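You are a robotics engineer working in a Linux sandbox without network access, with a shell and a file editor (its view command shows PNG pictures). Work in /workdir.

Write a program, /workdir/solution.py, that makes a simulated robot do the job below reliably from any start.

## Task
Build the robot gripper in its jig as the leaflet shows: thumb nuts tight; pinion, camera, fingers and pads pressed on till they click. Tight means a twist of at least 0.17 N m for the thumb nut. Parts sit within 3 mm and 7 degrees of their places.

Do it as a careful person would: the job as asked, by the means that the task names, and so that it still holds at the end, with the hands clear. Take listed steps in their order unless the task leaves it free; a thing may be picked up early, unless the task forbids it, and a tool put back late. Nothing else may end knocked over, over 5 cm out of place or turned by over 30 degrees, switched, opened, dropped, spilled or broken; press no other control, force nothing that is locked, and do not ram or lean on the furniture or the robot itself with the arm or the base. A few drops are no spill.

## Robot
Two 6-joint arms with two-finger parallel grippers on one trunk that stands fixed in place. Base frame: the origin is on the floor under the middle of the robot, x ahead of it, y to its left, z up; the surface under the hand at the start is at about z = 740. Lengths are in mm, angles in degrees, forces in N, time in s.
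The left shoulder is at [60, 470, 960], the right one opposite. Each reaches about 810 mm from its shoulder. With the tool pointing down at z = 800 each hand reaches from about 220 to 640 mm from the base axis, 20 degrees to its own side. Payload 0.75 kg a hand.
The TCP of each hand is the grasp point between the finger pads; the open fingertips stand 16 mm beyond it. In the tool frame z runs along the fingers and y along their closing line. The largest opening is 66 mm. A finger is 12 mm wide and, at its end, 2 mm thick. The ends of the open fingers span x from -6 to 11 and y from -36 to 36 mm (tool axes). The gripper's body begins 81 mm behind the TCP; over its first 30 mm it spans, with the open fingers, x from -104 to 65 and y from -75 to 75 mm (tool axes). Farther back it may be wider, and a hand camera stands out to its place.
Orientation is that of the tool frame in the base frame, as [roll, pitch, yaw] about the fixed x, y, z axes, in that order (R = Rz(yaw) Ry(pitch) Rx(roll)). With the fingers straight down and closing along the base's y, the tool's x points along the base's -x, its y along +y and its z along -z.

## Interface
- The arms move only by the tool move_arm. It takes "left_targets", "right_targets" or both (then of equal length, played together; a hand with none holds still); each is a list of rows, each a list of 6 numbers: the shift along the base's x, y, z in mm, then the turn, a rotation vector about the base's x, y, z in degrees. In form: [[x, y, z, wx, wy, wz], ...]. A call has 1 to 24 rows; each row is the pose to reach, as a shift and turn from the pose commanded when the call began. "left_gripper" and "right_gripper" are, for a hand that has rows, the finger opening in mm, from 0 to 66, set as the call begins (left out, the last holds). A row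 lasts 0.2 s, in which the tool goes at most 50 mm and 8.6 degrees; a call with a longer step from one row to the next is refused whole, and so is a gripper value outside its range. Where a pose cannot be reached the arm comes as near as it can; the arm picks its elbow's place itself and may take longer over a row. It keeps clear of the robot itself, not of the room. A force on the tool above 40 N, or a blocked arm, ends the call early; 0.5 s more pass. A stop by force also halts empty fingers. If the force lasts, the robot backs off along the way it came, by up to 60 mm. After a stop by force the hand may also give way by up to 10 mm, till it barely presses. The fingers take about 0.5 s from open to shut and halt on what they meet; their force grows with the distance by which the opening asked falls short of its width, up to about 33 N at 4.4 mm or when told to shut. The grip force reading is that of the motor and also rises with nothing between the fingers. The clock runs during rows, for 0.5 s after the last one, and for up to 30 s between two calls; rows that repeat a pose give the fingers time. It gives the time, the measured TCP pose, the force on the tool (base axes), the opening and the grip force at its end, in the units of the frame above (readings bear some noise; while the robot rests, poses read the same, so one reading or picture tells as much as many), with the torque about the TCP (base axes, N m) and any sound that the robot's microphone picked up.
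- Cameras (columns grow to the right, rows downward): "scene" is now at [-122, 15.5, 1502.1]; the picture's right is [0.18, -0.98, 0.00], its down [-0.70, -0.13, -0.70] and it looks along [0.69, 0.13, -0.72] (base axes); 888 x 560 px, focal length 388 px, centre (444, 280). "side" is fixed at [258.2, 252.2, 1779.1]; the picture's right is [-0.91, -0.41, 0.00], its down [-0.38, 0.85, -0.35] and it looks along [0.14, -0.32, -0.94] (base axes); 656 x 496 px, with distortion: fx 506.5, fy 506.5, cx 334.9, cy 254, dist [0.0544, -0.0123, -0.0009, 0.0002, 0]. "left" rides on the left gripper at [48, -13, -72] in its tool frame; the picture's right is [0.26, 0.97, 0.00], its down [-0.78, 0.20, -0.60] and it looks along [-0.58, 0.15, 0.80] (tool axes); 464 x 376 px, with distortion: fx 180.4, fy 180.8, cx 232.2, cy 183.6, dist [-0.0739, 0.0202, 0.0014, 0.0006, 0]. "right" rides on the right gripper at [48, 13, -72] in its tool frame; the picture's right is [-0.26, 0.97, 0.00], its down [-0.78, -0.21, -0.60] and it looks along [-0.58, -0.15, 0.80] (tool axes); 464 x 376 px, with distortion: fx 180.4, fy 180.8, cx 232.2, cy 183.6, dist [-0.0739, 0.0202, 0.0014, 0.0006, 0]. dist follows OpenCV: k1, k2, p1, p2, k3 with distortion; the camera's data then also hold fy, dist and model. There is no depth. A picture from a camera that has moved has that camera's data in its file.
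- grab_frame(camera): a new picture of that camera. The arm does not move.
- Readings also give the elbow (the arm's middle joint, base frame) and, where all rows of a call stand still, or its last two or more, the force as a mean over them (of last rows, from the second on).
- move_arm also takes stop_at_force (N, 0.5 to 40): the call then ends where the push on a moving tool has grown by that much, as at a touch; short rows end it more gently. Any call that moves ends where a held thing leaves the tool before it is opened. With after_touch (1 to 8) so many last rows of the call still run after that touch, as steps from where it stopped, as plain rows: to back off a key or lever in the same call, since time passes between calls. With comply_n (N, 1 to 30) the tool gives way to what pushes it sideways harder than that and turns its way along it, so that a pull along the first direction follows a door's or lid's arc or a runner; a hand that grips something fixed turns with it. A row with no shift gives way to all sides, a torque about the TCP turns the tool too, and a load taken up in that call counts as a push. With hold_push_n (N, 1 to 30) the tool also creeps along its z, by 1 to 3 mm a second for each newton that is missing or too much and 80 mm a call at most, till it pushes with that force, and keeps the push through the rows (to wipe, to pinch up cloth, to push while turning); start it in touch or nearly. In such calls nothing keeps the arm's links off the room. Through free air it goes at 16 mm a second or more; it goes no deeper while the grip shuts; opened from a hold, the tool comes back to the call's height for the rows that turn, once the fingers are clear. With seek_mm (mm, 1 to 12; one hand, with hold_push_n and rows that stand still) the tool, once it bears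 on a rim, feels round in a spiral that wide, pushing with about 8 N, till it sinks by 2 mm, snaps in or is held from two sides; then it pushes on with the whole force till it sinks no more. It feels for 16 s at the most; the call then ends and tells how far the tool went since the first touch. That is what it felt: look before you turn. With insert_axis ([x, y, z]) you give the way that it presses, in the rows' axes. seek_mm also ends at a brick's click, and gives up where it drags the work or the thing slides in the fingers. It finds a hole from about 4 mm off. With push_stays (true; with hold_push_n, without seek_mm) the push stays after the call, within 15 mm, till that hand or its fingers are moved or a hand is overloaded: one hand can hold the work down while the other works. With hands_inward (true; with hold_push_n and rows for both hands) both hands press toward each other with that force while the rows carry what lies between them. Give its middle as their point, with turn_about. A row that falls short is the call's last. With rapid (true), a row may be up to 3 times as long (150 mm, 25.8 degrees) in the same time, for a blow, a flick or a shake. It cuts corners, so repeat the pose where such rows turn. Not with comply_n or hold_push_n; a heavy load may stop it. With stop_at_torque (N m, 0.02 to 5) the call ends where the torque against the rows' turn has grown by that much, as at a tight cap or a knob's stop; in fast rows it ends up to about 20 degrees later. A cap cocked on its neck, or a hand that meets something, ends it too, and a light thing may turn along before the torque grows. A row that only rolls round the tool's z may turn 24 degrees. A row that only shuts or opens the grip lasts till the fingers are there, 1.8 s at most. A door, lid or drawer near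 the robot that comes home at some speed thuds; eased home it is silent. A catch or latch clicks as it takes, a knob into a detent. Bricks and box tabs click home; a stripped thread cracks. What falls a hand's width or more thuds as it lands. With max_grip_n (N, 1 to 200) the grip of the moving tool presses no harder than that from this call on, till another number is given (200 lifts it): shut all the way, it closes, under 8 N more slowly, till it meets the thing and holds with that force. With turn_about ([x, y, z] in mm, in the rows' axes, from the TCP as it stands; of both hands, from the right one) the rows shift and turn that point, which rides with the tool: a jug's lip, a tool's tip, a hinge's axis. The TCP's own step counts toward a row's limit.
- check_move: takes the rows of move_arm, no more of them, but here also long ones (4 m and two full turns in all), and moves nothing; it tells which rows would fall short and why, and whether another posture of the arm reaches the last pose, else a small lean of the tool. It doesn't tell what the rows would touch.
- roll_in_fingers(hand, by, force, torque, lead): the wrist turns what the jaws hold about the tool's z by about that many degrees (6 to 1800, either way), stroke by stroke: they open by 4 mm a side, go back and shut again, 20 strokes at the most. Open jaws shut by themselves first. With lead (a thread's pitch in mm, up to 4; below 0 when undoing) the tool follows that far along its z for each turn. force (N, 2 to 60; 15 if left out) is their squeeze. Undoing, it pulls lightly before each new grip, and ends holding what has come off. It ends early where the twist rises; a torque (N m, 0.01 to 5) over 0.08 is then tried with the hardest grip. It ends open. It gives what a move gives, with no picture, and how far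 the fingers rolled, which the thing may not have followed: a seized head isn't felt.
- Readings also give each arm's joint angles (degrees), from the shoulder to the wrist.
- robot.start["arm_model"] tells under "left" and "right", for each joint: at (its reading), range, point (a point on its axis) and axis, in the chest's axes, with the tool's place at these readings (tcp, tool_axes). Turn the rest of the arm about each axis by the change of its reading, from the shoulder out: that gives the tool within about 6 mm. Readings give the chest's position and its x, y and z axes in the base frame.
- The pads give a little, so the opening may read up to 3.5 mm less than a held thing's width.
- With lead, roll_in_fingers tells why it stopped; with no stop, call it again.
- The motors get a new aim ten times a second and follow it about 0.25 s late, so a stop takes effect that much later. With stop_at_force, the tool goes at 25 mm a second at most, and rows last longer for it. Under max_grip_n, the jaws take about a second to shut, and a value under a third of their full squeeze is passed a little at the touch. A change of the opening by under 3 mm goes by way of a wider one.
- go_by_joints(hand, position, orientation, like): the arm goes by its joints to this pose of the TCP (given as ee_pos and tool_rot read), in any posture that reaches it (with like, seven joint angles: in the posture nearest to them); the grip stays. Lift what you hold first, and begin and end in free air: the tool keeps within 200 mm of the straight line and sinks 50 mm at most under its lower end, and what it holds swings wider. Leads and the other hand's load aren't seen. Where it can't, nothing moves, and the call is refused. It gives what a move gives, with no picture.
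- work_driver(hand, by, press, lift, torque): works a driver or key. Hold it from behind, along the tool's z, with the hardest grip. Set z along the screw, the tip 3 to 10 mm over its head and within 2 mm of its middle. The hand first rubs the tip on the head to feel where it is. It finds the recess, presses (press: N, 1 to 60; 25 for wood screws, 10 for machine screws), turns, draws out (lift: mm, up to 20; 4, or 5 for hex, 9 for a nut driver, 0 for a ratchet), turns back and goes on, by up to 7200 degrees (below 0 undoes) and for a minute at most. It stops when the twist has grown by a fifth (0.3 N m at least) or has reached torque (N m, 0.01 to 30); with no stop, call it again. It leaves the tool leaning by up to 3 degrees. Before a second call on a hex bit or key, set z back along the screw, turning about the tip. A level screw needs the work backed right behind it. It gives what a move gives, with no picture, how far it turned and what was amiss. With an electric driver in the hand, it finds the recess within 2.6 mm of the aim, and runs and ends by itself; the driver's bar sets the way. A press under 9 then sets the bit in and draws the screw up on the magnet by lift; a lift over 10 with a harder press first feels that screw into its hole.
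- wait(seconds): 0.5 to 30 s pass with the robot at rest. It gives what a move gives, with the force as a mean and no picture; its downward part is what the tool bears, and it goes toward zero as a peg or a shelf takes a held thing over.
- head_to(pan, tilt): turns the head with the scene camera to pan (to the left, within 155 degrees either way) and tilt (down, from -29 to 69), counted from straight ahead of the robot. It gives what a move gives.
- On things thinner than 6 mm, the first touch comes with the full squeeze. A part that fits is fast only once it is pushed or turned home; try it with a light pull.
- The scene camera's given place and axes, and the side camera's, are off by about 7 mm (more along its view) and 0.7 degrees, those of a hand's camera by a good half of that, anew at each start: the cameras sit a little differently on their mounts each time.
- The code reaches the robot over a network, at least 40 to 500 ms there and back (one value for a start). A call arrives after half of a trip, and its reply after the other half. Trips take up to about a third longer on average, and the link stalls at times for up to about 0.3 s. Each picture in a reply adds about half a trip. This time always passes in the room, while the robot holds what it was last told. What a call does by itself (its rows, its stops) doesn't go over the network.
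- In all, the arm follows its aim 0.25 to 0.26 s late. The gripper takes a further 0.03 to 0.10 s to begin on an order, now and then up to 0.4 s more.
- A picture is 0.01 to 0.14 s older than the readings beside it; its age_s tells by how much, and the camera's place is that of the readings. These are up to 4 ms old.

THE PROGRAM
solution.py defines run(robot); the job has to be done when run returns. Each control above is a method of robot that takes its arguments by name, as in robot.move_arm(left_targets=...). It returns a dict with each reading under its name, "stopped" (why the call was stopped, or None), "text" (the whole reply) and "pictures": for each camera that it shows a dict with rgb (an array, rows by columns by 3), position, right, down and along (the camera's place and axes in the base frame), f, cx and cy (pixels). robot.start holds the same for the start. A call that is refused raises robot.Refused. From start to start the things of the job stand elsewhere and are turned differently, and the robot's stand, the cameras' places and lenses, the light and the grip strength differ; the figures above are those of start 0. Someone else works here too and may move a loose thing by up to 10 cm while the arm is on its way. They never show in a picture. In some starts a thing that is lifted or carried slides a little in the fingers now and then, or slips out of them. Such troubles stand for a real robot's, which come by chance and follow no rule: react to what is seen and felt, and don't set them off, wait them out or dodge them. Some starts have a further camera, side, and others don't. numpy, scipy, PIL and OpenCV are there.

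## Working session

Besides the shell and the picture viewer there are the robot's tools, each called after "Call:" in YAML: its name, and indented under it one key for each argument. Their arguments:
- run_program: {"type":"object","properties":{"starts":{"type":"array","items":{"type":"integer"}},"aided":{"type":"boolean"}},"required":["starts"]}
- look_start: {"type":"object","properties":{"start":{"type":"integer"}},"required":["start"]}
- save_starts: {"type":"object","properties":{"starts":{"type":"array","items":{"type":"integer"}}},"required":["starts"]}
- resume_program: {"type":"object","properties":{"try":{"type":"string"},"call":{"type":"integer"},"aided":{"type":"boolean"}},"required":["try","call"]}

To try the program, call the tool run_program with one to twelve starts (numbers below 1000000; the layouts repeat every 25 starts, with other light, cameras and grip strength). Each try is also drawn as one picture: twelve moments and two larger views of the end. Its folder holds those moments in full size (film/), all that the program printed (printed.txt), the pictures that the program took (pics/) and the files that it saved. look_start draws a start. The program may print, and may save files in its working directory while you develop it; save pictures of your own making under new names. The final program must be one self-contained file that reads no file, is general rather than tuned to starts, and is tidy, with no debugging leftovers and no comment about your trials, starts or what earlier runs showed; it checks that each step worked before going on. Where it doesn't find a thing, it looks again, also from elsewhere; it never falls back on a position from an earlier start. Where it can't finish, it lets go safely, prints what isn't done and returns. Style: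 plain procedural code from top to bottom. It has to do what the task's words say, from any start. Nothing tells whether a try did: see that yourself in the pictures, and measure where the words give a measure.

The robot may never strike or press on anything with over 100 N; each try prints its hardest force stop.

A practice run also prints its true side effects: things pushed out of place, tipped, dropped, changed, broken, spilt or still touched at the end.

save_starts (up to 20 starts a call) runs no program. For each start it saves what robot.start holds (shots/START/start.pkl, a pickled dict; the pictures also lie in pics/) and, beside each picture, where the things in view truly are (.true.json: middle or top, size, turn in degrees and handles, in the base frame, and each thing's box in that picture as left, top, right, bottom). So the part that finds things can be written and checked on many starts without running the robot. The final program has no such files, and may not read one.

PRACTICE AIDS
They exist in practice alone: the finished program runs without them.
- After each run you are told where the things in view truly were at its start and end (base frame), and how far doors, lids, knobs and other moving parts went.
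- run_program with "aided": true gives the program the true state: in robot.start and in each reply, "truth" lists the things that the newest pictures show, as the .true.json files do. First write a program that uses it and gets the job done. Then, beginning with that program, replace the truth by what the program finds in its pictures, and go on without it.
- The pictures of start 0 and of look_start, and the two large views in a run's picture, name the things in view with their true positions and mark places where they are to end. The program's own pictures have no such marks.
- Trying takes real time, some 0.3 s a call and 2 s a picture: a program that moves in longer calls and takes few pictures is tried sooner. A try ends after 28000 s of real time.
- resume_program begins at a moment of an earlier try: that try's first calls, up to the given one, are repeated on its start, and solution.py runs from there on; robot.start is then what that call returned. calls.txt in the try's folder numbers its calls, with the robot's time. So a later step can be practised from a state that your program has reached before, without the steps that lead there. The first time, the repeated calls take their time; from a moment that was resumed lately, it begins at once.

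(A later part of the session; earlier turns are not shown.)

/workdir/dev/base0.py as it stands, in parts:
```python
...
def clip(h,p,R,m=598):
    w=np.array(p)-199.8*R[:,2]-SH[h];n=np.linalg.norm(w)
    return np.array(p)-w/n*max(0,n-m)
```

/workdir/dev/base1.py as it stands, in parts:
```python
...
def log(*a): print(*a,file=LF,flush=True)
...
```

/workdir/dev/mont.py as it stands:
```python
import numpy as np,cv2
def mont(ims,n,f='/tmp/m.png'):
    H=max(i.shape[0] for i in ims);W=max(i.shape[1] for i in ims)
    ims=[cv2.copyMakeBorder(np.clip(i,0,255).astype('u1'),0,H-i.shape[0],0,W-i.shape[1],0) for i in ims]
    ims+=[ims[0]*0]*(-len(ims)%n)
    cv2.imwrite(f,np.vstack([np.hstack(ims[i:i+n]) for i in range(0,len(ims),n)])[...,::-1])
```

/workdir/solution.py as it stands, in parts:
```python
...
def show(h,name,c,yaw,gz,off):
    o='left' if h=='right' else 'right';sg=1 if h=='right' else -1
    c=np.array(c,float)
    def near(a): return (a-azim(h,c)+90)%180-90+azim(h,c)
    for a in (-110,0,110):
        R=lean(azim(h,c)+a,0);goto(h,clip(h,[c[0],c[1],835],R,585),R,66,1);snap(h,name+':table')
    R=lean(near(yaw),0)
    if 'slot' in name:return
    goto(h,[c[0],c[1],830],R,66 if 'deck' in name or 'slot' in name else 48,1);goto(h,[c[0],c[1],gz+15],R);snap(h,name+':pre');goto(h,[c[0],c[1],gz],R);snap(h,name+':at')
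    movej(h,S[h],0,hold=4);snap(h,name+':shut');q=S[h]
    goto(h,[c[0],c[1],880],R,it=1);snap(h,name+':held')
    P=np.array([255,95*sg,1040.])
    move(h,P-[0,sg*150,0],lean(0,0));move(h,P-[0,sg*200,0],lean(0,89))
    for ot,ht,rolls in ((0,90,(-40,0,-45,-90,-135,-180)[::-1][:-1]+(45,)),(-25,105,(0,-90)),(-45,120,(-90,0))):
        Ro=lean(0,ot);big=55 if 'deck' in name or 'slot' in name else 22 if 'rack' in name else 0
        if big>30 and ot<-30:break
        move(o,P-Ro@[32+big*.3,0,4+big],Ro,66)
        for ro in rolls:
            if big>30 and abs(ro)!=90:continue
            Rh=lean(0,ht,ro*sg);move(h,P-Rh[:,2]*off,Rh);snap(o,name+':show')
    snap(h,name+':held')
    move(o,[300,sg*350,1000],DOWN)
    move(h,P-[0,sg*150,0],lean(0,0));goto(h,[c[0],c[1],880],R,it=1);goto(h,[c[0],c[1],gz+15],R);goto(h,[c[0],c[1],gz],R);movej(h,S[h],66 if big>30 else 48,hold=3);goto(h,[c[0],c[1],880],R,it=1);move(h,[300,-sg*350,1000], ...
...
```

Call:
run_program:
  starts: [7]
  aided: true

```text
start 7: the program ran to its end; ended at 137 s after 59 calls; force stops 0; side effects: gr finger0 is still touched; picture: runs/009_start7/film.png
truly, at the start (base frame, mm): servo motor middle [398.0, 206.0, 767.0], turned -92.0 degrees; motor controller middle [449.0, 206.0, 760.0], turned -81.0 degrees; battery pack middle [328.0, 325.0, 760.0], turned -103.0 degrees; guide deck middle [521.0, 271.0, 751.0], turned -86.0 degrees; slotted cover middle [633.0, 348.0, 748.0], turned -87.0 degrees; orange rack bar middle [385.0, -180.0, 757.0], turned -67.0 degrees; steel roller middle [405.0, -20.0, 745.0], turned -58.0 degrees; cover spacer middle [383.0, -261.0, 746.0], turned -50.0 degrees; blue rack bar middle [435.0, -323.0, 757.0], turned -95.0 degrees;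 steel roller middle [431.0, -129.0, 745.0], turned -83.0 degrees; cover spacer middle [605.0, -357.0, 746.0], turned -67.0 degrees; brass pinion middle [388.0, 379.0, 745.0], turned -94.0 degrees; thumb nut middle [611.0, -107.0, 751.0], turned -73.0 degrees; thumb nut middle [559.0, -194.0, 751.0], turned -86.0 degrees; palm camera middle [622.0, -154.0, 749.0], turned -99.0 degrees; orange finger middle [480.0, -209.0, 770.0], turned -82.0 degrees
truly, at the end (base frame, mm): servo motor middle [398.0, 206.0, 767.0], turned -92.0 degrees; motor controller middle [449.0, 206.0, 760.0], turned -81.0 degrees; battery pack middle [328.0, 325.0, 760.0], turned -103.0 degrees; guide deck middle [521.0, 271.0, 751.0], turned -86.0 degrees; slotted cover middle [633.0, 348.0, 748.0], turned -87.0 degrees; orange rack bar middle [385.0, -180.0, 757.0], turned -67.0 degrees; steel roller middle [405.0, -20.0, 745.0], turned -58.0 degrees; cover spacer middle [383.0, -261.0, 746.0], turned -50.0 degrees; blue rack bar middle [435.0, -323.0, 757.0], turned -95.0 degrees; steel roller middle [431.0, -129.0, 745.0], turned -83.0 degrees; cover spacer middle [605.0, -357.0, 746.0], turned -67.0 degrees; brass pinion middle [388.0, 379.0, 745.0], turned -94.0 degrees; thumb nut middle [611.0, -107.0, 751.0], turned -73.0 degrees; thumb nut middle [559.0, -194.0, 751.0], turned -86.0 degrees; palm camera middle [622.0, -154.0, 749.0], turned -99.0 degrees; orange finger middle [224.0, 264.0, 1037.0], turned -138.0 degrees
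AssertionError(None)
```

```bash
cd /workdir; tail -2 runs/009_start7/log.txt; cd dev; python3 -c "
from mont import *
import pickle
L=pickle.load(open('../runs/009_start7/log.pkl','rb'))
mont([l['rgb'][:220,50:400] for l in L if 'show' in l['tag']],4)"
```

```text
move right [ 229.7  243.8 1071.2] err [ -2.    4.2 -27.7] [-1.5  0.8  0.7] F [5.4, 14.1, -5.7] 19.9 23.4 None 135.4 []
move right [ 231.4  143.6 1027.3] err [ -4.7 101.4  13.4] [ 31.  -25.6   1.7] F [9.0, 17.2, -3.9] 19.9 22.7 None 136.5 ["right hand out of reach, approached as far as the arm can: row 2 (row 2: the arm can't take that pose from this posture; short by 4.0 mm and 2.0 degrees)"]
```

View /tmp/m.png

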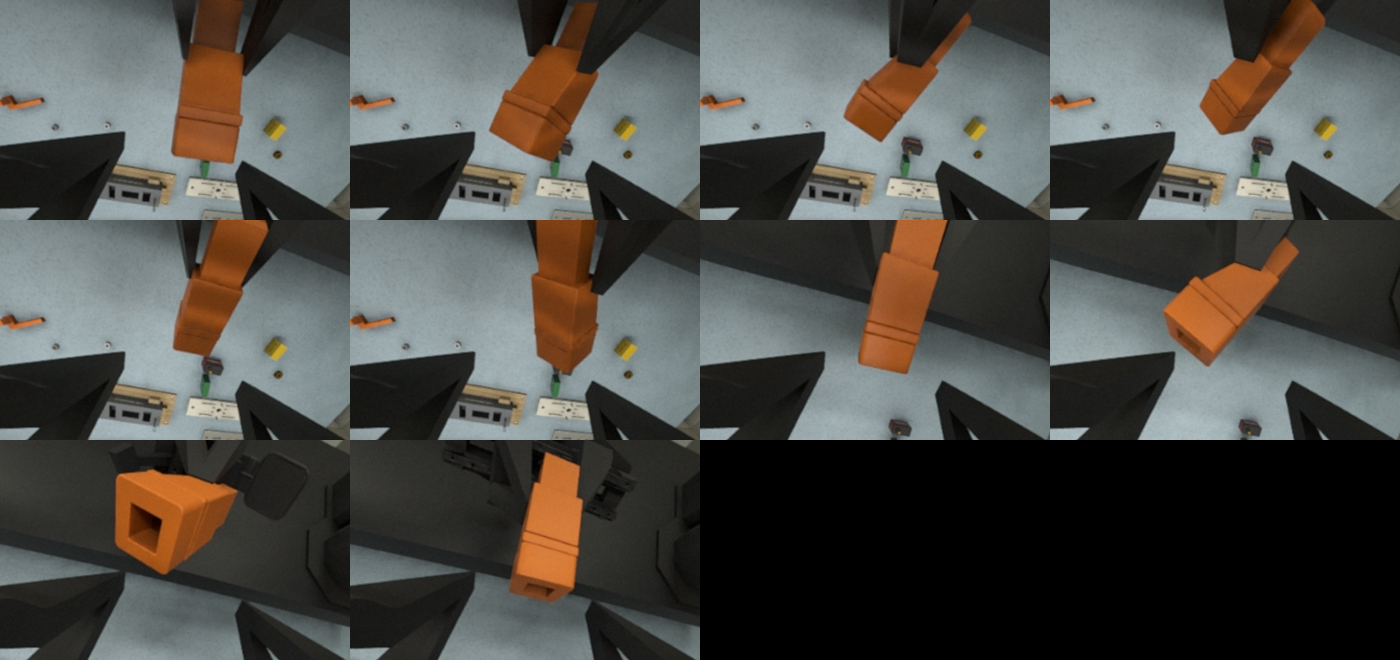

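```bash
cd /workdir/dev; python3 -c "
from mont import *
import pickle
L=pickle.load(open('../runs/009_start7/log.pkl','rb'))
for l in L[3:10]: print(l['tag'],[(t['centre'],t['yaw'],t['tilt']) for t in l['truth'] if t['name']=='orange finger'],l['r']['right_ee_pos'],l['r']['right_tool_rot'],l['r']['right_opening'],l['r']['right_grasp_force'])
M=pickle.load(open('../runs/008_start1/log.pkl','rb'))
print(M[8]['r']['right_opening'])
mont([l['rgb'][40:260,50:400] for l in L[4:7]+L[-1:]+M[5:7]]+[l['rgb'][:220,50:400] for l in M if 'show' in l['tag']],4)"; cd ..;  sed -i 's/move(o,\[300,sg\*350,1000\],DOWN)/move(o,[450,sg*300,1080],DOWN);move(o,[450,sg*600,1080],DOWN)/' solution.py
```

```text
orange finger:pre [([480.0, -209.0, 770.0], -82.0, 0)] [475.2, -210.1, 797.9] [178.3, 0.2, -81.9] 48.0 0.1
orange finger:at [([480.0, -209.0, 770.0], -82.0, 0)] [474.9, -210.3, 781.8] [178.3, 0.2, -81.9] 48.0 0.0
orange finger:shut [([475.0, -210.0, 770.0], -80.0, 1)] [474.6, -210.4, 781.7] [178.2, 0.1, -81.9] 19.9 23.3
orange finger:held [([479.0, -209.0, 868.0], -80.0, 1)] [479.0, -209.0, 879.4] [178.7, 0.6, -81.7] 19.9 22.9
orange finger:show [([248.0, 101.0, 1043.0], -174.0, 116)] [233.7, 94.1, 1036.5] [140.9, -88.4, 38.5] 20.3 22.4
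orange finger:show [([248.0, 99.0, 1041.0], -122.0, 110)] [233.9, 95.1, 1035.3] [-92.0, -46.5, -89.0] 20.3 23.0
orange finger:show [([248.0, 99.0, 1025.0], -114.0, 92)] [233.9, 95.6, 1022.0] [-91.2, -3.0, -89.3] 19.9 22.7
24.8
```

View /tmp/m.png

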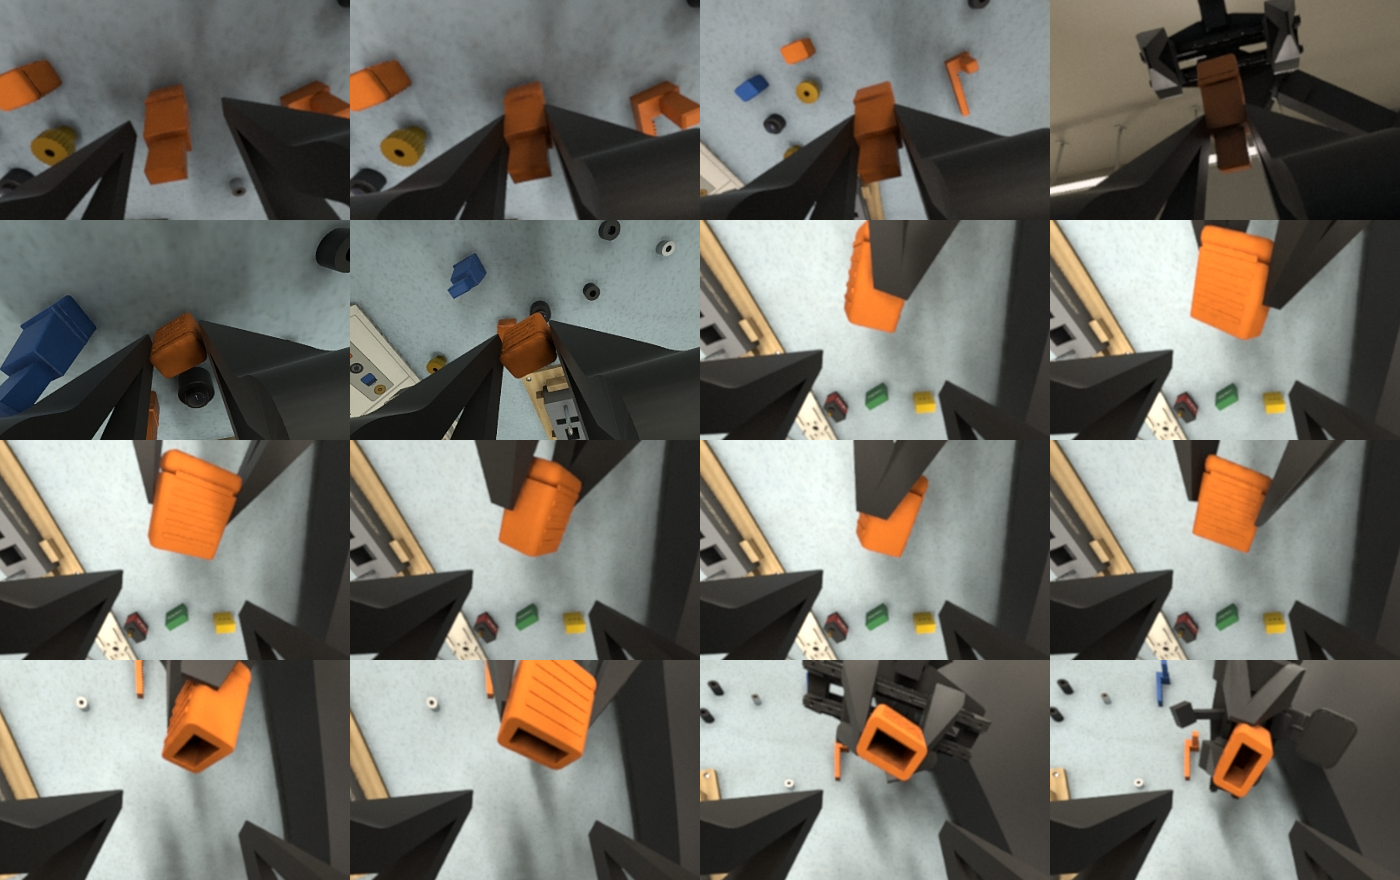

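Call:
run_program:
  starts: [0,1,3,5,21]
  aided: true

```text
start 0: the program ran to its end; ended at 70 s after 28 calls; force stops 1, the hardest at 40 N; side effects: gr battery is still touched; picture: runs/010_start0/film.png
truly, at the start (base frame, mm): servo motor middle [377.0, 68.0, 767.0], turned -83.0 degrees; motor controller middle [520.0, 135.0, 760.0], turned -89.0 degrees; battery pack middle [360.0, 146.0, 760.0], turned -128.0 degrees; guide deck middle [544.0, 254.0, 751.0], turned -102.0 degrees; slotted cover middle [648.0, 208.0, 748.0], turned -83.0 degrees; orange rack bar middle [442.0, -244.0, 757.0], turned -125.0 degrees; steel roller middle [619.0, -246.0, 745.0], turned -91.0 degrees; cover spacer middle [559.0, -368.0, 746.0], turned -110.0 degrees; blue rack bar middle [362.0, -370.0, 757.0], turned -91.0 degrees; steel roller middle [448.0, -162.0, 745.0], turned -55.0 degrees; cover spacer middle [532.0, -406.0, 746.0], turned -93.0 degrees; brass pinion middle [473.0, 346.0, 745.0], turned -97.0 degrees; thumb nut middle [687.0, -183.0, 751.0], turned -85.0 degrees; thumb nut middle [556.0, -302.0, 751.0], turned -81.0 degrees; palm camera middle [685.0, -251.0, 749.0], turned -121.0 degrees; orange finger middle [577.0, -246.0, 770.0], turned -80.0 degrees
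truly, at the end (base frame, mm): servo motor middle [377.0, 68.0, 767.0], turned -83.0 degrees; motor controller middle [520.0, 135.0, 760.0], turned -89.0 degrees; battery pack middle [297.0, -60.0, 1054.0], turned 102.0 degrees; guide deck middle [544.0, 254.0, 751.0], turned -102.0 degrees; slotted cover middle [648.0, 208.0, 748.0], turned -83.0 degrees; orange rack bar middle [442.0, -244.0, 757.0], turned -125.0 degrees; steel roller middle [619.0, -246.0, 745.0], turned -91.0 degrees; cover spacer middle [559.0, -368.0, 746.0], turned -110.0 degrees; blue rack bar middle [362.0, -370.0, 757.0], turned -91.0 degrees; steel roller middle [448.0, -162.0, 745.0], turned -55.0 degrees; cover spacer middle [532.0, -406.0, 746.0], turned -93.0 degrees; brass pinion middle [473.0, 346.0, 745.0], turned -97.0 degrees; thumb nut middle [687.0, -183.0, 751.0], turned -85.0 degrees; thumb nut middle [556.0, -302.0, 751.0], turned -81.0 degrees; palm camera middle [685.0, -251.0, 749.0], turned -121.0 degrees; orange finger middle [577.0, -246.0, 770.0], turned -80.0 degrees
AssertionError('stopped in row 23 (left hand): the force on the tool passed its limit at 40 N (the readings are from after the stop); the commanded pose is now the measured one')

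start 1: the program ran to its end; ended at 132 s after 59 calls; force stops 0; side effects: gr pinion is still touched; picture: runs/010_start1/film.png
truly, at the start (base frame, mm): servo motor middle [459.0, 154.0, 767.0], turned -80.0 degrees; motor controller middle [384.0, 152.0, 760.0], turned -71.0 degrees; battery pack middle [309.0, 188.0, 760.0], turned -101.0 degrees; guide deck middle [527.0, 198.0, 751.0], turned -93.0 degrees; slotted cover middle [653.0, 160.0, 748.0], turned -69.0 degrees; orange rack bar middle [316.0, -152.0, 757.0], turned -106.0 degrees; steel roller middle [404.0, -128.0, 745.0], turned -89.0 degrees; cover spacer middle [477.0, -328.0, 746.0], turned -84.0 degrees; blue rack bar middle [324.0, -309.0, 757.0], turned -101.0 degrees; steel roller middle [422.0, -299.0, 745.0], turned -93.0 degrees; cover spacer middle [498.0, -275.0, 746.0], turned -98.0 degrees; brass pinion middle [563.0, 360.0, 745.0], turned -77.0 degrees; thumb nut middle [683.0, -184.0, 751.0], turned -116.0 degrees; thumb nut middle [712.0, -237.0, 751.0], turned -86.0 degrees; palm camera middle [557.0, -267.0, 749.0], turned -96.0 degrees; orange finger middle [600.0, -257.0, 770.0], turned -102.0 degrees
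truly, at the end (base frame, mm): motor controller middle [384.0, 152.0, 760.0], turned -71.0 degrees; battery pack middle [309.0, 188.0, 760.0], turned -101.0 degrees; guide deck middle [527.0, 198.0, 751.0], turned -93.0 degrees; slotted cover middle [653.0, 160.0, 748.0], turned -69.0 degrees; orange rack bar middle [316.0, -152.0, 757.0], turned -106.0 degrees; steel roller middle [404.0, -128.0, 745.0], turned -89.0 degrees; cover spacer middle [477.0, -328.0, 746.0], turned -84.0 degrees; blue rack bar middle [324.0, -309.0, 757.0], turned -101.0 degrees; steel roller middle [422.0, -299.0, 745.0], turned -93.0 degrees; cover spacer middle [498.0, -275.0, 746.0], turned -98.0 degrees; brass pinion middle [243.0, -253.0, 1043.0], turned -10.0 degrees; thumb nut middle [683.0, -184.0, 751.0], turned -116.0 degrees; thumb nut middle [712.0, -237.0, 751.0], turned -86.0 degrees; palm camera middle [557.0, -267.0, 749.0], turned -96.0 degrees; orange finger middle [600.0, -257.0, 770.0], turned -102.0 degrees; blue finger middle [612.0, -332.0, 770.0], turned -82.0 degrees
AssertionError(None)

start 3: the program ran to its end; ended at 106 s after 43 calls; force stops 0; side effects: gr motor is still touched; picture: runs/010_start3/film.png
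truly, at the start (base frame, mm): servo motor middle [456.0, 165.0, 767.0], turned -108.0 degrees; motor controller middle [414.0, 297.0, 760.0], turned -72.0 degrees; battery pack middle [364.0, 380.0, 760.0], turned -89.0 degrees; guide deck middle [529.0, 329.0, 751.0], turned -79.0 degrees; slotted cover middle [637.0, 340.0, 748.0], turned -101.0 degrees; orange rack bar middle [393.0, -81.0, 757.0], turned -79.0 degrees; steel roller middle [466.0, -57.0, 745.0], turned -83.0 degrees; cover spacer middle [403.0, -252.0, 746.0], turned -50.0 degrees; blue rack bar middle [464.0, -223.0, 757.0], turned -86.0 degrees; steel roller middle [504.0, -155.0, 745.0], turned -77.0 degrees; cover spacer middle [516.0, -344.0, 746.0], turned -58.0 degrees; brass pinion middle [541.0, 471.0, 745.0], turned -97.0 degrees; thumb nut middle [604.0, -151.0, 751.0], turned -69.0 degrees; thumb nut middle [556.0, -211.0, 751.0], turned -91.0 degrees; palm camera middle [668.0, -85.0, 749.0], turned -94.0 degrees; orange finger middle [608.0, -279.0, 770.0], turned -87.0 degrees
truly, at the end (base frame, mm): servo motor middle [31.0, -301.0, 947.0], turned -36.0 degrees; motor controller middle [414.0, 297.0, 760.0], turned -72.0 degrees; battery pack middle [364.0, 380.0, 760.0], turned -89.0 degrees; guide deck middle [529.0, 329.0, 751.0], turned -79.0 degrees; slotted cover middle [637.0, 340.0, 748.0], turned -101.0 degrees; orange rack bar middle [393.0, -81.0, 757.0], turned -79.0 degrees; steel roller middle [466.0, -57.0, 745.0], turned -83.0 degrees; cover spacer middle [403.0, -252.0, 746.0], turned -50.0 degrees; blue rack bar middle [464.0, -223.0, 757.0], turned -86.0 degrees; steel roller middle [504.0, -155.0, 745.0], turned -77.0 degrees; cover spacer middle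 [516.0, -344.0, 746.0], turned -58.0 degrees; brass pinion middle [541.0, 471.0, 745.0], turned -97.0 degrees; thumb nut middle [604.0, -151.0, 751.0], turned -69.0 degrees; thumb nut middle [556.0, -211.0, 751.0], turned -91.0 degrees; palm camera middle [668.0, -85.0, 749.0], turned -94.0 degrees; orange finger middle [608.0, -279.0, 770.0], turned -87.0 degrees
AssertionError(None)

start 5: the program ran to its end; ended at 142 s after 59 calls; force stops 0; side effects: gr nut0 is still touched; picture: runs/010_start5/film.png
truly, at the start (base frame, mm): servo motor middle [403.0, 216.0, 767.0], turned -92.0 degrees; motor controller middle [346.0, 225.0, 760.0], turned -86.0 degrees; battery pack middle [357.0, 379.0, 760.0], turned -54.0 degrees; guide deck middle [532.0, 265.0, 751.0], turned -79.0 degrees; slotted cover middle [658.0, 312.0, 748.0], turned -92.0 degrees; orange rack bar middle [399.0, -111.0, 757.0], turned -91.0 degrees; steel roller middle [480.0, -156.0, 745.0], turned -87.0 degrees; cover spacer middle [470.0, -187.0, 746.0], turned -103.0 degrees; blue rack bar middle [335.0, -148.0, 757.0], turned -100.0 degrees; steel roller middle [528.0, -157.0, 745.0], turned -98.0 degrees; cover spacer middle [544.0, -311.0, 746.0], turned -95.0 degrees; brass pinion middle [563.0, 426.0, 745.0], turned -59.0 degrees; thumb nut middle [467.0, -62.0, 751.0], turned -93.0 degrees; thumb nut middle [609.0, -121.0, 751.0], turned -93.0 degrees; palm camera middle [658.0, -142.0, 749.0], turned -113.0 degrees; orange finger middle [571.0, -200.0, 770.0], turned -95.0 degrees
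truly, at the end (base frame, mm): servo motor middle [403.0, 216.0, 767.0], turned -92.0 degrees; motor controller middle [346.0, 225.0, 760.0], turned -86.0 degrees; battery pack middle [357.0, 379.0, 760.0], turned -54.0 degrees; guide deck middle [532.0, 265.0, 751.0], turned -79.0 degrees; slotted cover middle [658.0, 312.0, 748.0], turned -92.0 degrees; orange rack bar middle [399.0, -111.0, 757.0], turned -91.0 degrees; steel roller middle [480.0, -156.0, 745.0], turned -87.0 degrees; blue rack bar middle [335.0, -148.0, 757.0], turned -100.0 degrees; steel roller middle [528.0, -157.0, 745.0], turned -98.0 degrees; cover spacer middle [544.0, -311.0, 746.0], turned -95.0 degrees; brass pinion middle [563.0, 426.0, 745.0], turned -59.0 degrees; thumb nut middle [239.0, 248.0, 1048.0], turned -178.0 degrees; thumb nut middle [609.0, -121.0, 751.0], turned -93.0 degrees; palm camera middle [658.0, -142.0, 749.0], turned -113.0 degrees; orange finger middle [571.0, -200.0, 770.0], turned -95.0 degrees; blue finger middle [724.0, -266.0, 770.0], turned -50.0 degrees
AssertionError(None)

start 21: the program ran to its end; ended at 103 s after 44 calls; force stops 0; side effects: none; picture: runs/010_start21/film.png
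truly, at the start (base frame, mm): servo motor middle [459.0, 253.0, 767.0], turned -104.0 degrees; motor controller middle [343.0, 303.0, 760.0], turned -117.0 degrees; battery pack middle [402.0, 399.0, 760.0], turned -77.0 degrees; guide deck middle [538.0, 306.0, 751.0], turned -95.0 degrees; slotted cover middle [647.0, 322.0, 748.0], turned -108.0 degrees; orange rack bar middle [355.0, -108.0, 757.0], turned -83.0 degrees; steel roller middle [635.0, -170.0, 745.0], turned -66.0 degrees; cover spacer middle [475.0, -221.0, 746.0], turned -85.0 degrees; blue rack bar middle [352.0, -273.0, 757.0], turned -63.0 degrees; steel roller middle [527.0, -159.0, 745.0], turned -64.0 degrees; cover spacer middle [468.0, -183.0, 746.0], turned -58.0 degrees; brass pinion middle [505.0, 494.0, 745.0], turned -60.0 degrees; thumb nut middle [582.0, -142.0, 751.0], turned -58.0 degrees; thumb nut middle [573.0, -208.0, 751.0], turned -111.0 degrees; palm camera middle [650.0, -67.0, 749.0], turned -102.0 degrees; orange finger middle [565.0, -267.0, 770.0], turned -97.0 degrees
truly, at the end (base frame, mm): servo motor middle [459.0, 253.0, 767.0], turned -104.0 degrees; motor controller middle [343.0, 303.0, 760.0], turned -117.0 degrees; battery pack middle [402.0, 399.0, 760.0], turned -77.0 degrees; guide deck middle [538.0, 306.0, 751.0], turned -95.0 degrees; slotted cover middle [647.0, 322.0, 748.0], turned -108.0 degrees; orange rack bar middle [327.0, -43.0, 757.0], turned -91.0 degrees; steel roller middle [635.0, -170.0, 745.0], turned -66.0 degrees; cover spacer middle [475.0, -221.0, 746.0], turned -85.0 degrees; blue rack bar middle [352.0, -273.0, 757.0], turned -63.0 degrees; steel roller middle [527.0, -159.0, 745.0], turned -64.0 degrees; cover spacer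 middle [468.0, -183.0, 746.0], turned -58.0 degrees; brass pinion middle [505.0, 494.0, 745.0], turned -60.0 degrees; thumb nut middle [582.0, -142.0, 751.0], turned -58.0 degrees; thumb nut middle [573.0, -208.0, 751.0], turned -111.0 degrees; palm camera middle [650.0, -67.0, 749.0], turned -102.0 degrees; orange finger middle [565.0, -267.0, 770.0], turned -97.0 degrees
AssertionError(None)
```

```bash
cd /workdir; for s in 1 3 5 21; do tail -1 runs/010_start$s/log.txt | cut -c1-300; done; cd dev; python3 -c "
from mont import *
import pickle
ims=[]
for s in (1,5,3,21):
    L=pickle.load(open(f'../runs/010_start{s}/log.pkl','rb'));print(s,len(L),L[6]['r']['left_opening'],L[6]['r']['right_opening'])
    ims+=[L[i]['rgb'][:240,60:400] for i in ((4,9,14,16) if len(L)>16 else (0,2,4,9)) if i<len(L)]
mont(ims,4)"
```

```text
move left [ 232.7 -142.7 1027.8] err [  -3.9 -101.5   13.2] [-30.6 -25.9  -2.1] F [4.1, -9.7, -6.7] 14.6 32.0 None 132.3 ["left hand out of reach, approached as far as the arm can: row 2 (row 2: the arm can't take that pose from this posture; short by 3.0 mm and 2.0 degrees)"]
move left [  31.  -290.   965.6] err [  3.7   2.8 -15.2] [3.2 0.5 0.7] F [0.7, 9.5, 2.3] 19.6 29.3 None 105.4 ["left hand out of reach, approached as far as the arm can: row 19 (row 19: the arm can't take that pose from this posture; short by 8.0 mm and 3.0 degrees)"]
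move right [ 232.7  142.7 1027.8] err [ -1.4 103.2  17. ] [ 31.3 -26.    1.5] F [10.0, 14.4, -6.1] 22.6 32.5 None 142.2 ["right hand out of reach, approached as far as the arm can: row 2 (row 2: the arm can't take that pose from this posture; short by 3.0 mm and 2.0 degrees)"]
move right [ 41.5 290.1 966.9] err [ -0.1  -4.  -15.2] [-3.6  0.4 -1. ] F [3.8, -7.1, 6.3] 0.0 25.2 None 102.7 ["right hand out of reach, approached as far as the arm can: row 19 (row 19: the arm can't take that pose from this posture; short by 6.0 mm and 2.0 degrees)"]
1 18 15.1 66.0
5 18 66.0 22.6
3 13 19.5 66.0
21 13 65.9 0.0
```

View /tmp/m.png

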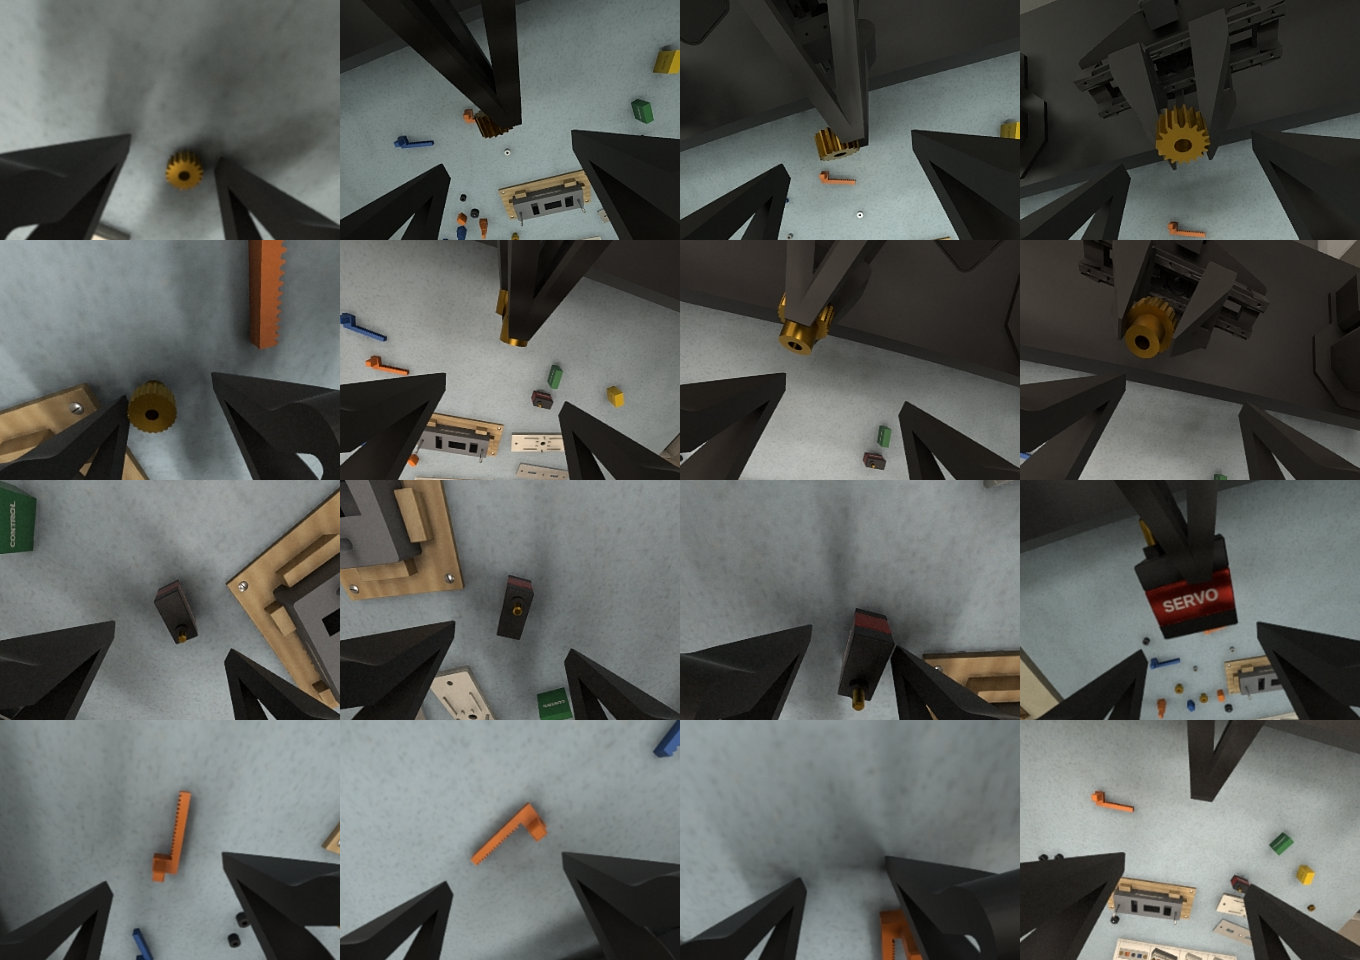

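```bash
cd /workdir
mkdir -p dev/src; cat > dev/src/a_geom.py <<'E'
"""Builds the robot gripper in its jig, step by step as the leaflet shows."""
import itertools

import cv2
import numpy as np
from scipy.spatial import ConvexHull
from scipy.spatial.transform import Rotation

# ---------------------------------------------------------------- poses

UP = np.array([0.0, 0.0, 1.0])
DEG = np.pi / 180


def unit(v):
    return v / (np.linalg.norm(v, axis=-1, keepdims=True) + 1e-12)


def dot(a, b):
    return np.einsum("...i,...i->...", a, b)


def turn(x, y, z):
    """Rotation matrix of a rotation vector in degrees."""
    return cv2.Rodrigues(np.array([x, y, z], float) * DEG)[0]


def turn_vector(R):
    return Rotation.from_matrix(R).as_rotvec(degrees=True)


def frame(position=(0, 0, 0), R=np.eye(3)):
    T = np.eye(4)
    T[:3, :3], T[:3, 3] = R, position
    return T


def standing(x, y, z, yaw=0.0):
    return frame((x, y, z), turn(0, 0, yaw))


def inverse(T):
    return frame(-T[:3, :3].T @ T[:3, 3], T[:3, :3].T)


def apply(T, points):
    return np.asarray(points, float) @ T[:3, :3].T + T[:3, 3]


def raised(T, height):
    return frame(T[:3, 3] + height * UP, T[:3, :3])


def nudged(T, step):
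    """T after a shift and a turn about its own origin, both in base axes."""
    return frame(T[:3, 3] + step[:3], turn(*step[3:]) @ T[:3, :3])


def offset(A, B):
    """The step that takes pose A to pose B."""
    return np.r_[B[:3, 3] - A[:3, 3], turn_vector(B[:3, :3] @ A[:3, :3].T)]


def yaw_of(T):
    return np.arctan2(T[1, 0] - T[0, 1], T[0, 0] + T[1, 1]) / DEG


def tilt_of(T):
    return np.arccos(np.clip(T[2, 2], -1, 1)) / DEG


def wrap(angle, period=360.0):
    return (angle + period / 2) % period - period / 2


# ---------------------------------------------------------------- shapes made of convex solids

def rect(x0, x1, y0, y1, z):
    return np.array([[x0, y0, z], [x1, y0, z], [x1, y1, z], [x0, y1, z]], float)


def ring(radius, z, x=0.0, y=0.0, sides=16):
    a = (np.arange(sides) + 0.5) * 2 * np.pi / sides
    radius = radius * 2 / (1 + np.cos(np.pi / sides))
    return np.c_[x + radius * np.cos(a), y + radius * np.sin(a), np.full(sides, float(z))]


def box(stuff, x0, x1, y0, y1, z0, z1, fillet=0.0):
    return stuff, np.vstack([rect(x0, x1, y0, y1, z0), rect(x0, x1, y0, y1, z1)]), fillet


def lathe(stuff, profile, x=0.0, y=0.0):
    sides = 20 if max(r for r, _ in profile) > 5 else 12
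    return stuff, np.vstack([ring(r, z, x, y, sides) for r, z in profile]), 0.0


def faces_and_edges(points):
    hull = ConvexHull(points)
    planes, face = [], []
    for equation in hull.equations:
        same = [k for k, plane in enumerate(planes) if plane[:3] @ equation[:3] > 0.99999]
        face.append(same[0] if same else len(planes))
        if not same:
            planes.append(equation)
    edges = [(*sorted(set(hull.simplices[i]) & set(hull.simplices[j])), planes[face[i]][:3], planes[face[j]][:3])
             for i, around in enumerate(hull.neighbors) for j in around if face[i] < face[j]]
    return np.array(planes), edges


def gaps(shape, points):
    """Distance of points from each solid of a shape, below zero inside."""
    return np.maximum.reduceat(points @ shape["planes"][:, :3].T + shape["planes"][:, 3], shape["first"], axis=1)


def make_shape(solids, rims=(), spacing=2.0):
    """Planes and edge samples of convex solids; rims are outlines of holes in faces that look up."""
    planes, edges, corners = [], [], []
    for number, (_, points, fillet) in enumerate(solids):
        own_planes, own_edges = faces_and_edges(points)
        planes.append(own_planes)
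        edges += [(len(corners) + a, len(corners) + b, n, m, fillet, number) for a, b, n, m in own_edges]
        corners += list(points)
    for rim in rims:
        edges += [(len(corners) + k, len(corners) + (k + 1) % len(rim), UP, UP, 0.0, -1) for k in range(len(rim))]
        corners += list(rim)
    corners, samples = np.array(corners), []
    for edge in edges:
        length = np.linalg.norm(corners[edge[0]] - corners[edge[1]])
        count = max(1, round(length / (spacing if length > 45 else min(spacing, 2.5))))
        samples += [(*edge, (k + 0.5) / count, length / count) for k in range(count)]
    a, b, n, m, fillet, owner, share, length = map(np.array, zip(*samples))
    middle = (corners.min(0) + corners.max(0)) / 2
    shape = {"planes": np.vstack(planes), "first": np.cumsum([0] + [len(p) for p in planes[:-1]]),
             "solids": solids, "corners": corners, "middle": middle,
             "radius": np.linalg.norm(corners - middle, axis=1).max()}
    at = corners[a] + share[:, None] * (corners[b] - corners[a])
    along = unit(corners[b] - corners[a])

    # An edge along which two solids of one stuff lie flush does not show.
    a_round = (np.arange(8) + 0.5) * np.pi / 4
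    probes = at[:, None] + 0.15 * (np.cos(a_round)[:, None] * n[:, None]
                                   + np.sin(a_round)[:, None] * np.cross(along, n)[:, None])
    inside = (gaps(shape, probes.reshape(-1, 3)) < 0).reshape(len(at), 8, -1)
    stuffs = np.array([solid[0] for solid in solids])
    alike = (inside & (stuffs[owner][:, None] == stuffs)[:, None]).any(2).sum(1)
    shared = inside.any(1).sum(1) > 1
    keep = (owner < 0) | ~((shared & (alike == 4)) | inside.any(2).all(1))
    smooth = (owner >= 0) & (dot(n, m) > 0.85)
    fields = dict(at=at, along=along, n=n, m=m, fillet=fillet * ~shared, smooth=smooth, length=length,
                  owner=owner, a=a, b=b, share=share)
    shape["edges"] = {key: value[keep] for key, value in fields.items()}
    return shape


def cast(shape, T, eye, targets, grow=0.0):
    """Where rays from eye through targets enter a shape, as a share of the way there, and which solid."""
    origin = (eye - T[:3, 3]) @ T[:3, :3]
    rays = (targets - eye) @ T[:3, :3]
    share, which = np.full(len(rays), np.inf), np.zeros(len(rays), int)
    towards = shape["middle"] - origin
    near = towards @ towards - np.maximum(unit(rays) @ towards, 0) ** 2 < (shape["radius"] + abs(grow)) ** 2
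    if near.any():
        normals = shape["planes"][:, :3]
        height = (normals @ origin + shape["planes"][:, 3] - grow).astype(np.float32)[:, None]
        slope = (normals @ rays[near].T + 1e-9).astype(np.float32)
        t = -height / slope
        enter = np.maximum.reduceat(np.where(slope < 0, t, -np.inf), shape["first"])
        leave = np.minimum.reduceat(np.where(slope > 0, t, np.inf), shape["first"])
        enter[(enter > leave) | (enter < 0)] = np.inf
        share[near], which[near] = enter.min(0), enter.argmin(0)
    return share, which


E
cat > dev/src/c_vision.py <<'E'
# ---------------------------------------------------------------- pictures

def make_view(picture):
    """A picture with its lens, its camera's pose and its brightness and hue channels."""
    axes = np.array([picture["right"], picture["down"], picture["along"]], float).T
    rgb = np.ascontiguousarray(picture["rgb"])
    return {"rgb": rgb, "T": frame(picture["position"], Rotation.from_matrix(axes).as_matrix()),
            "f": np.array([picture["f"], picture.get("fy", picture["f"])], float),
            "c": np.array([picture["cx"], picture["cy"]], float) - PIXEL_SHIFT,
            "dist": np.array(picture.get("dist", np.zeros(5)), float),
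            "soft": cv2.GaussianBlur(rgb.astype(np.float32), (0, 0), 0.6)}


PIXEL_SHIFT = 0.5


def project(view, points):
    """Pixels and depths of points."""
    local = (points - view["T"][:3, 3]) @ view["T"][:3, :3]
    depth = np.maximum(local[..., 2], 1.0)
    x, y = np.clip(local[..., 0] / depth, -3, 3), np.clip(local[..., 1] / depth, -3, 3)
    k1, k2, p1, p2, _ = view["dist"]
    r = np.minimum(x * x + y * y, 4.0)
    gain = 1 + r * (k1 + r * k2)
    bent = np.stack([x * gain + 2 * p1 * x * y + p2 * (r + 2 * x * x),
                     y * gain + p1 * (r + 2 * y * y) + 2 * p2 * x * y], -1)
    return bent * view["f"] + view["c"], depth


def sight_lines(view, pixels):
    bent = (np.asarray(pixels, float).reshape(-1, 1, 2) - view["c"]) / view["f"]
    flat = cv2.undistortPoints(bent, np.eye(3), view["dist"]).reshape(-1, 2)
    return np.c_[flat, np.ones(len(flat))] @ view["T"][:3, :3].T


def on_level(view, pixels, z):
    lines, eye = sight_lines(view, pixels), view["T"][:3, 3]
    return eye + lines * ((z - eye[2]) / np.minimum(lines[:, 2:], -1e-3))


def in_picture(view, pixels, border=3):
    rows, columns = view["rgb"].shape[:2]
    return (pixels >= border).all(-1) & (pixels[..., 0] < columns - 1 - border) & (pixels[..., 1] < rows - 1 - border)


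def sample(image, pixels):
    pixels = pixels.astype(np.float32)
    return cv2.remap(image, pixels[..., 0], pixels[..., 1], cv2.INTER_LINEAR, borderMode=cv2.BORDER_REPLICATE)


def unhidden(view, points, bodies):
    eye = view["T"][:3, 3]
    limit = 1 - 0.6 / np.linalg.norm(points - eye, axis=1)
    free = np.ones(len(points), bool)
    for body in bodies:
        if free.any():
            free[free] = cast(body["shape"], body["T"], eye, points[free], body.get("halo", -0.08))[0] > limit[free]
    return free


def pixel_slopes(view, points, pixels):
    """How the pixels of points move per millimetre along each base axis."""
    return (project(view, points[:, None] + 0.01 * np.eye(3))[0] - pixels[:, None]) / 0.01


def outline(view, body, bodies):
    """The edge samples of a body that a view shows."""
    edges, T = body["shape"]["edges"], body["T"]
    sight = unit(apply(inverse(T), view["T"][:3, 3]) - edges["at"])
    face_n, face_m = dot(edges["n"], sight), dot(edges["m"], sight)
    contour = (face_n > 0) != (face_m > 0)
    index = np.flatnonzero(contour | (~edges["smooth"] & (np.minimum(face_n, face_m) > 0.1)))
    n, m, along = edges["n"][index], edges["m"][index], edges["along"][index]
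    side = unit(np.cross(along, sight[index]))
    side *= np.where(dot(side, n + m) < 0, -1, 1)[:, None]
    bulge = np.where(contour[index, None], side, unit(n + m)) - (n + m) / (1 + dot(n, m))[:, None]
    points = apply(T, edges["at"][index] + edges["fillet"][index, None] * bulge)
    pixels, depth = project(view, points)
    keep = in_picture(view, pixels) & (depth > 15)
    keep[keep] = unhidden(view, apply(T, edges["at"][index[keep]]), bodies)
    index, points, pixels = index[keep], points[keep], pixels[keep]
    slopes = pixel_slopes(view, points, pixels)
    tangent = np.einsum("ni,nij->nj", along[keep] @ T[:3, :3].T, slopes)
    normal = unit(tangent)[:, ::-1] * [1, -1]
    normal *= np.where(dot(normal, np.einsum("ni,nij->nj", side[keep] @ T[:3, :3].T, slopes)) < 0, -1, 1)[:, None]
    return {"index": index, "points": points, "pixels": pixels, "normal": normal, "slopes": slopes,
            "length": np.linalg.norm(tangent, axis=1) * edges["length"][index], "contour": contour[index]}


def find_edges(view, line, reach):
    """For each sample: how far along its normal the picture has an edge, and how clear that is."""
    steps = np.arange(-reach - 1.5, reach + 1.6, 0.5)
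    tangent = line["normal"][:, ::-1] * [1, -1] * np.clip(line["length"] / 3, 0.7, 2.0)[:, None]
    across = line["pixels"][:, None] + steps[:, None] * line["normal"][:, None]
    colours = sum(sample(view["soft"], across + k * tangent[:, None]) for k in (-1, 0, 1)) / 3
    slope = np.linalg.norm(colours[:, 2:] - colours[:, :-2], axis=2)
    slope = (slope[:, 2:] + 2 * slope[:, 1:-1] + slope[:, :-2]) / 4
    before, here, after = slope[:, :-2], slope[:, 1:-1], slope[:, 2:]
    noise = 3.0 + 0.025 * colours.mean((1, 2))[:, None]
    clear = here ** 2 / (here ** 2 + noise ** 2)
    merit = ((here >= before) & (here > after)) * clear * here ** 0.4 * np.exp(-0.8 * (steps[3:-3] / reach) ** 2)
    best = np.arange(len(merit)), merit.argmax(1)
    bend = np.minimum(before[best] - 2 * here[best] + after[best], -1e-6)
    found = steps[3:-3][best[1]] + np.clip(0.25 * (before[best] - after[best]) / bend, -0.25, 0.25)
    return found, (merit[best] > 0) * clear[best] ** 2


def lever(points, pivot, slopes):
    """Pixel motion per step (mm, degrees) of a pose that carries the points."""
    return np.concatenate([slopes, np.cross((points - pivot)[:, :, None], slopes, axis=1) * DEG], axis=1)


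E
cat > dev/lib.py <<'E'
import os,glob,pickle,sys
os.environ.setdefault('OPENBLAS_NUM_THREADS','1')
for _f in sorted(glob.glob('/workdir/dev/src/*.py')): exec(compile(open(_f).read(),_f,'exec'))
from mont import mont
np.set_printoptions(precision=2,suppress=True,linewidth=200)
def load(r,tag=''): return [l for l in pickle.load(open(f'/workdir/runs/{r}/log.pkl','rb')) if 'rgb' in l and tag in l['tag']]
def overlay(view,show,bodies=None,k=3,crop=None,gain=1.,pad=12):
    L=[outline(view,b,bodies or show) for b in show]
    H,W=view['rgb'].shape[:2]
    if crop=='auto' and len(L[0]['pixels']):
        P=L[0]['pixels'];lo=np.maximum(P.min(0)-pad,0).astype(int);hi=np.minimum(P.max(0)+pad,[W,H]).astype(int);crop=(*lo,*hi);k=k/max(hi-lo)
    elif crop=='auto':crop=None;k=k/W
    x0,y0,x1,y1=crop or (0,0,W,H)
    im=cv2.resize(np.clip(255*(view['rgb'][y0:y1,x0:x1]/255.)**(1/gain),0,255).astype('u1'),None,fx=k,fy=k,interpolation=cv2.INTER_CUBIC)
    for l,c in zip(L,itertools.cycle([(0,255,0),(255,0,255),(0,255,255),(255,0,0)])):
        for p,n,s in zip(l['pixels'],l['normal'],l['length']):
            t=np.array([n[1],-n[0]])*s*.25;a,b=[tuple((((p+d-[x0,y0]+.5)*k-.5)*16).astype(int)) for d in (t,-t)]
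            cv2.line(im,a,b,c,1,cv2.LINE_AA,4)
    return im
def grid(im,x0,y0,x1,y1,k,step=10,gain=1.):
    o=cv2.resize((255*(im[y0:y1,x0:x1]/255.)**(1/gain)).astype('u1'),None,fx=k,fy=k,interpolation=cv2.INTER_CUBIC)
    for x in range(-(-x0//step)*step,x1,step):
        X=int((x-x0+.5)*k);cv2.line(o,(X,0),(X,6),(255,0,0));cv2.putText(o,str(x),(X-10,17),0,.35,(255,0,0))
    for y in range(-(-y0//step)*step,y1,step):
        Y=int((y-y0+.5)*k);cv2.line(o,(0,Y),(6,Y),(255,0,0));cv2.putText(o,str(y),(8,Y+4),0,.35,(255,0,0))
    return o
E
cat > dev/fitm.py <<'E'
from lib import *
def bundle(build,P,free,items,reaches=(6,4,3,2,2,1.5,1.5),psig=2.,verbose=True):
    """items: dict(view,T,sig[,others]); every item has own object pose; shared params"""
    P0=dict(P)
    for it in items: it.setdefault('T0',it['T'].copy())
    for reach in reaches:
        sh=make_shape(*build(P));V=lambda P:np.vstack([s[1] for s in build(P)[0]]+list(build(P)[1]))
        D=[(V({**P,k:P[k]+.01})-V(P))/.01 for k in free];n=len(free);N=n+6*len(items)
        A=np.zeros((N,N));g=np.zeros(N);A[:n,:n]=np.eye(n)/psig**2;g[:n]=[(P0[k]-P[k])/psig**2 for k in free];rs=[]
        for i,it in enumerate(items):
            b={'shape':sh,'T':it['T']};it['body']=b;l=outline(it['view'],b,[b]+it.get('others',[]))
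            ix=np.r_[np.arange(n),n+6*i+np.arange(6)].astype(int);s=np.array(it['sig'],float)
            A[ix[n:],ix[n:]]+=1/s**2;g[ix[n:]]+=offset(it['T'],it['T0'])/s**2
            if len(l['index'])<5:rs.append(9);continue
            d,c=find_edges(it['view'],l,reach);e=sh['edges'];k=l['index'];gr=np.einsum('nij,nj->ni',l['slopes'],l['normal'])
            Jp=[dot(gr,x[e['a'][k]]*(1-e['share'][k,None])+x[e['b'][k]]*e['share'][k,None]) for x in D]
            J=np.column_stack(Jp+[np.einsum('nij,nj->ni',lever(l['points'],it['T'][:3,3],l['slopes']),l['normal'])])
            w=c*np.minimum(l['length']/3,1)/(1+(d/(reach/4))**2)/.5**2
            A[np.ix_(ix,ix)]+=J.T@(J*w[:,None]);g[ix]+=J.T@(w*d);rs.append(np.median(abs(d[c>.3])) if (c>.3).any() else 9)
        x=np.linalg.solve(A,g)
        for j,k in enumerate(free):P[k]+=x[j]
        for i,it in enumerate(items):it['T']=nudged(it['T'],x[n+6*i:n+6*i+6]);it['body']['T']=it['T'];it['res']=rs[i]
    sd=np.sqrt(np.diag(np.linalg.inv(A)))
    if verbose:print(' '.join(f'{k}={P[k]:.2f}'+(f'({sd[j]:.1f})' if sd[j]>.15 else '') for j,k in enumerate(free)),'\nres',np.percentile(rs,[0,50,80,100]),len(rs))
    return P
E
cd dev; cat > /tmp/a.py <<'E'
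from lib import *
L=load('005_start0','jig');M=load('010_start5');N=load('008_start1','show')
mont([grid(L[2]['rgb'],60,0,400,200,3,20,1.3),grid(L[14]['rgb'],0,0,340,200,3,20,1.3)],1)
E
PYTHONPATH=. python3 /tmp/a.py
```

```text
Traceback (most recent call last):
  File "/tmp/a.py", line 1, in <module>
    from lib import *
  File "/workdir/dev/lib.py", line 3, in <module>
    for _f in sorted(glob.glob('/workdir/dev/src/*.py')): exec(compile(open(_f).read(),_f,'exec'))
                                                          ~~~~^^^^^^^^^^^^^^^^^^^^^^^^^^^^^^^^^^^^
  File "/workdir/dev/src/a_geom.py", line 4, in <module>
    import cv2
ModuleNotFoundError: No module named 'cv2'
```

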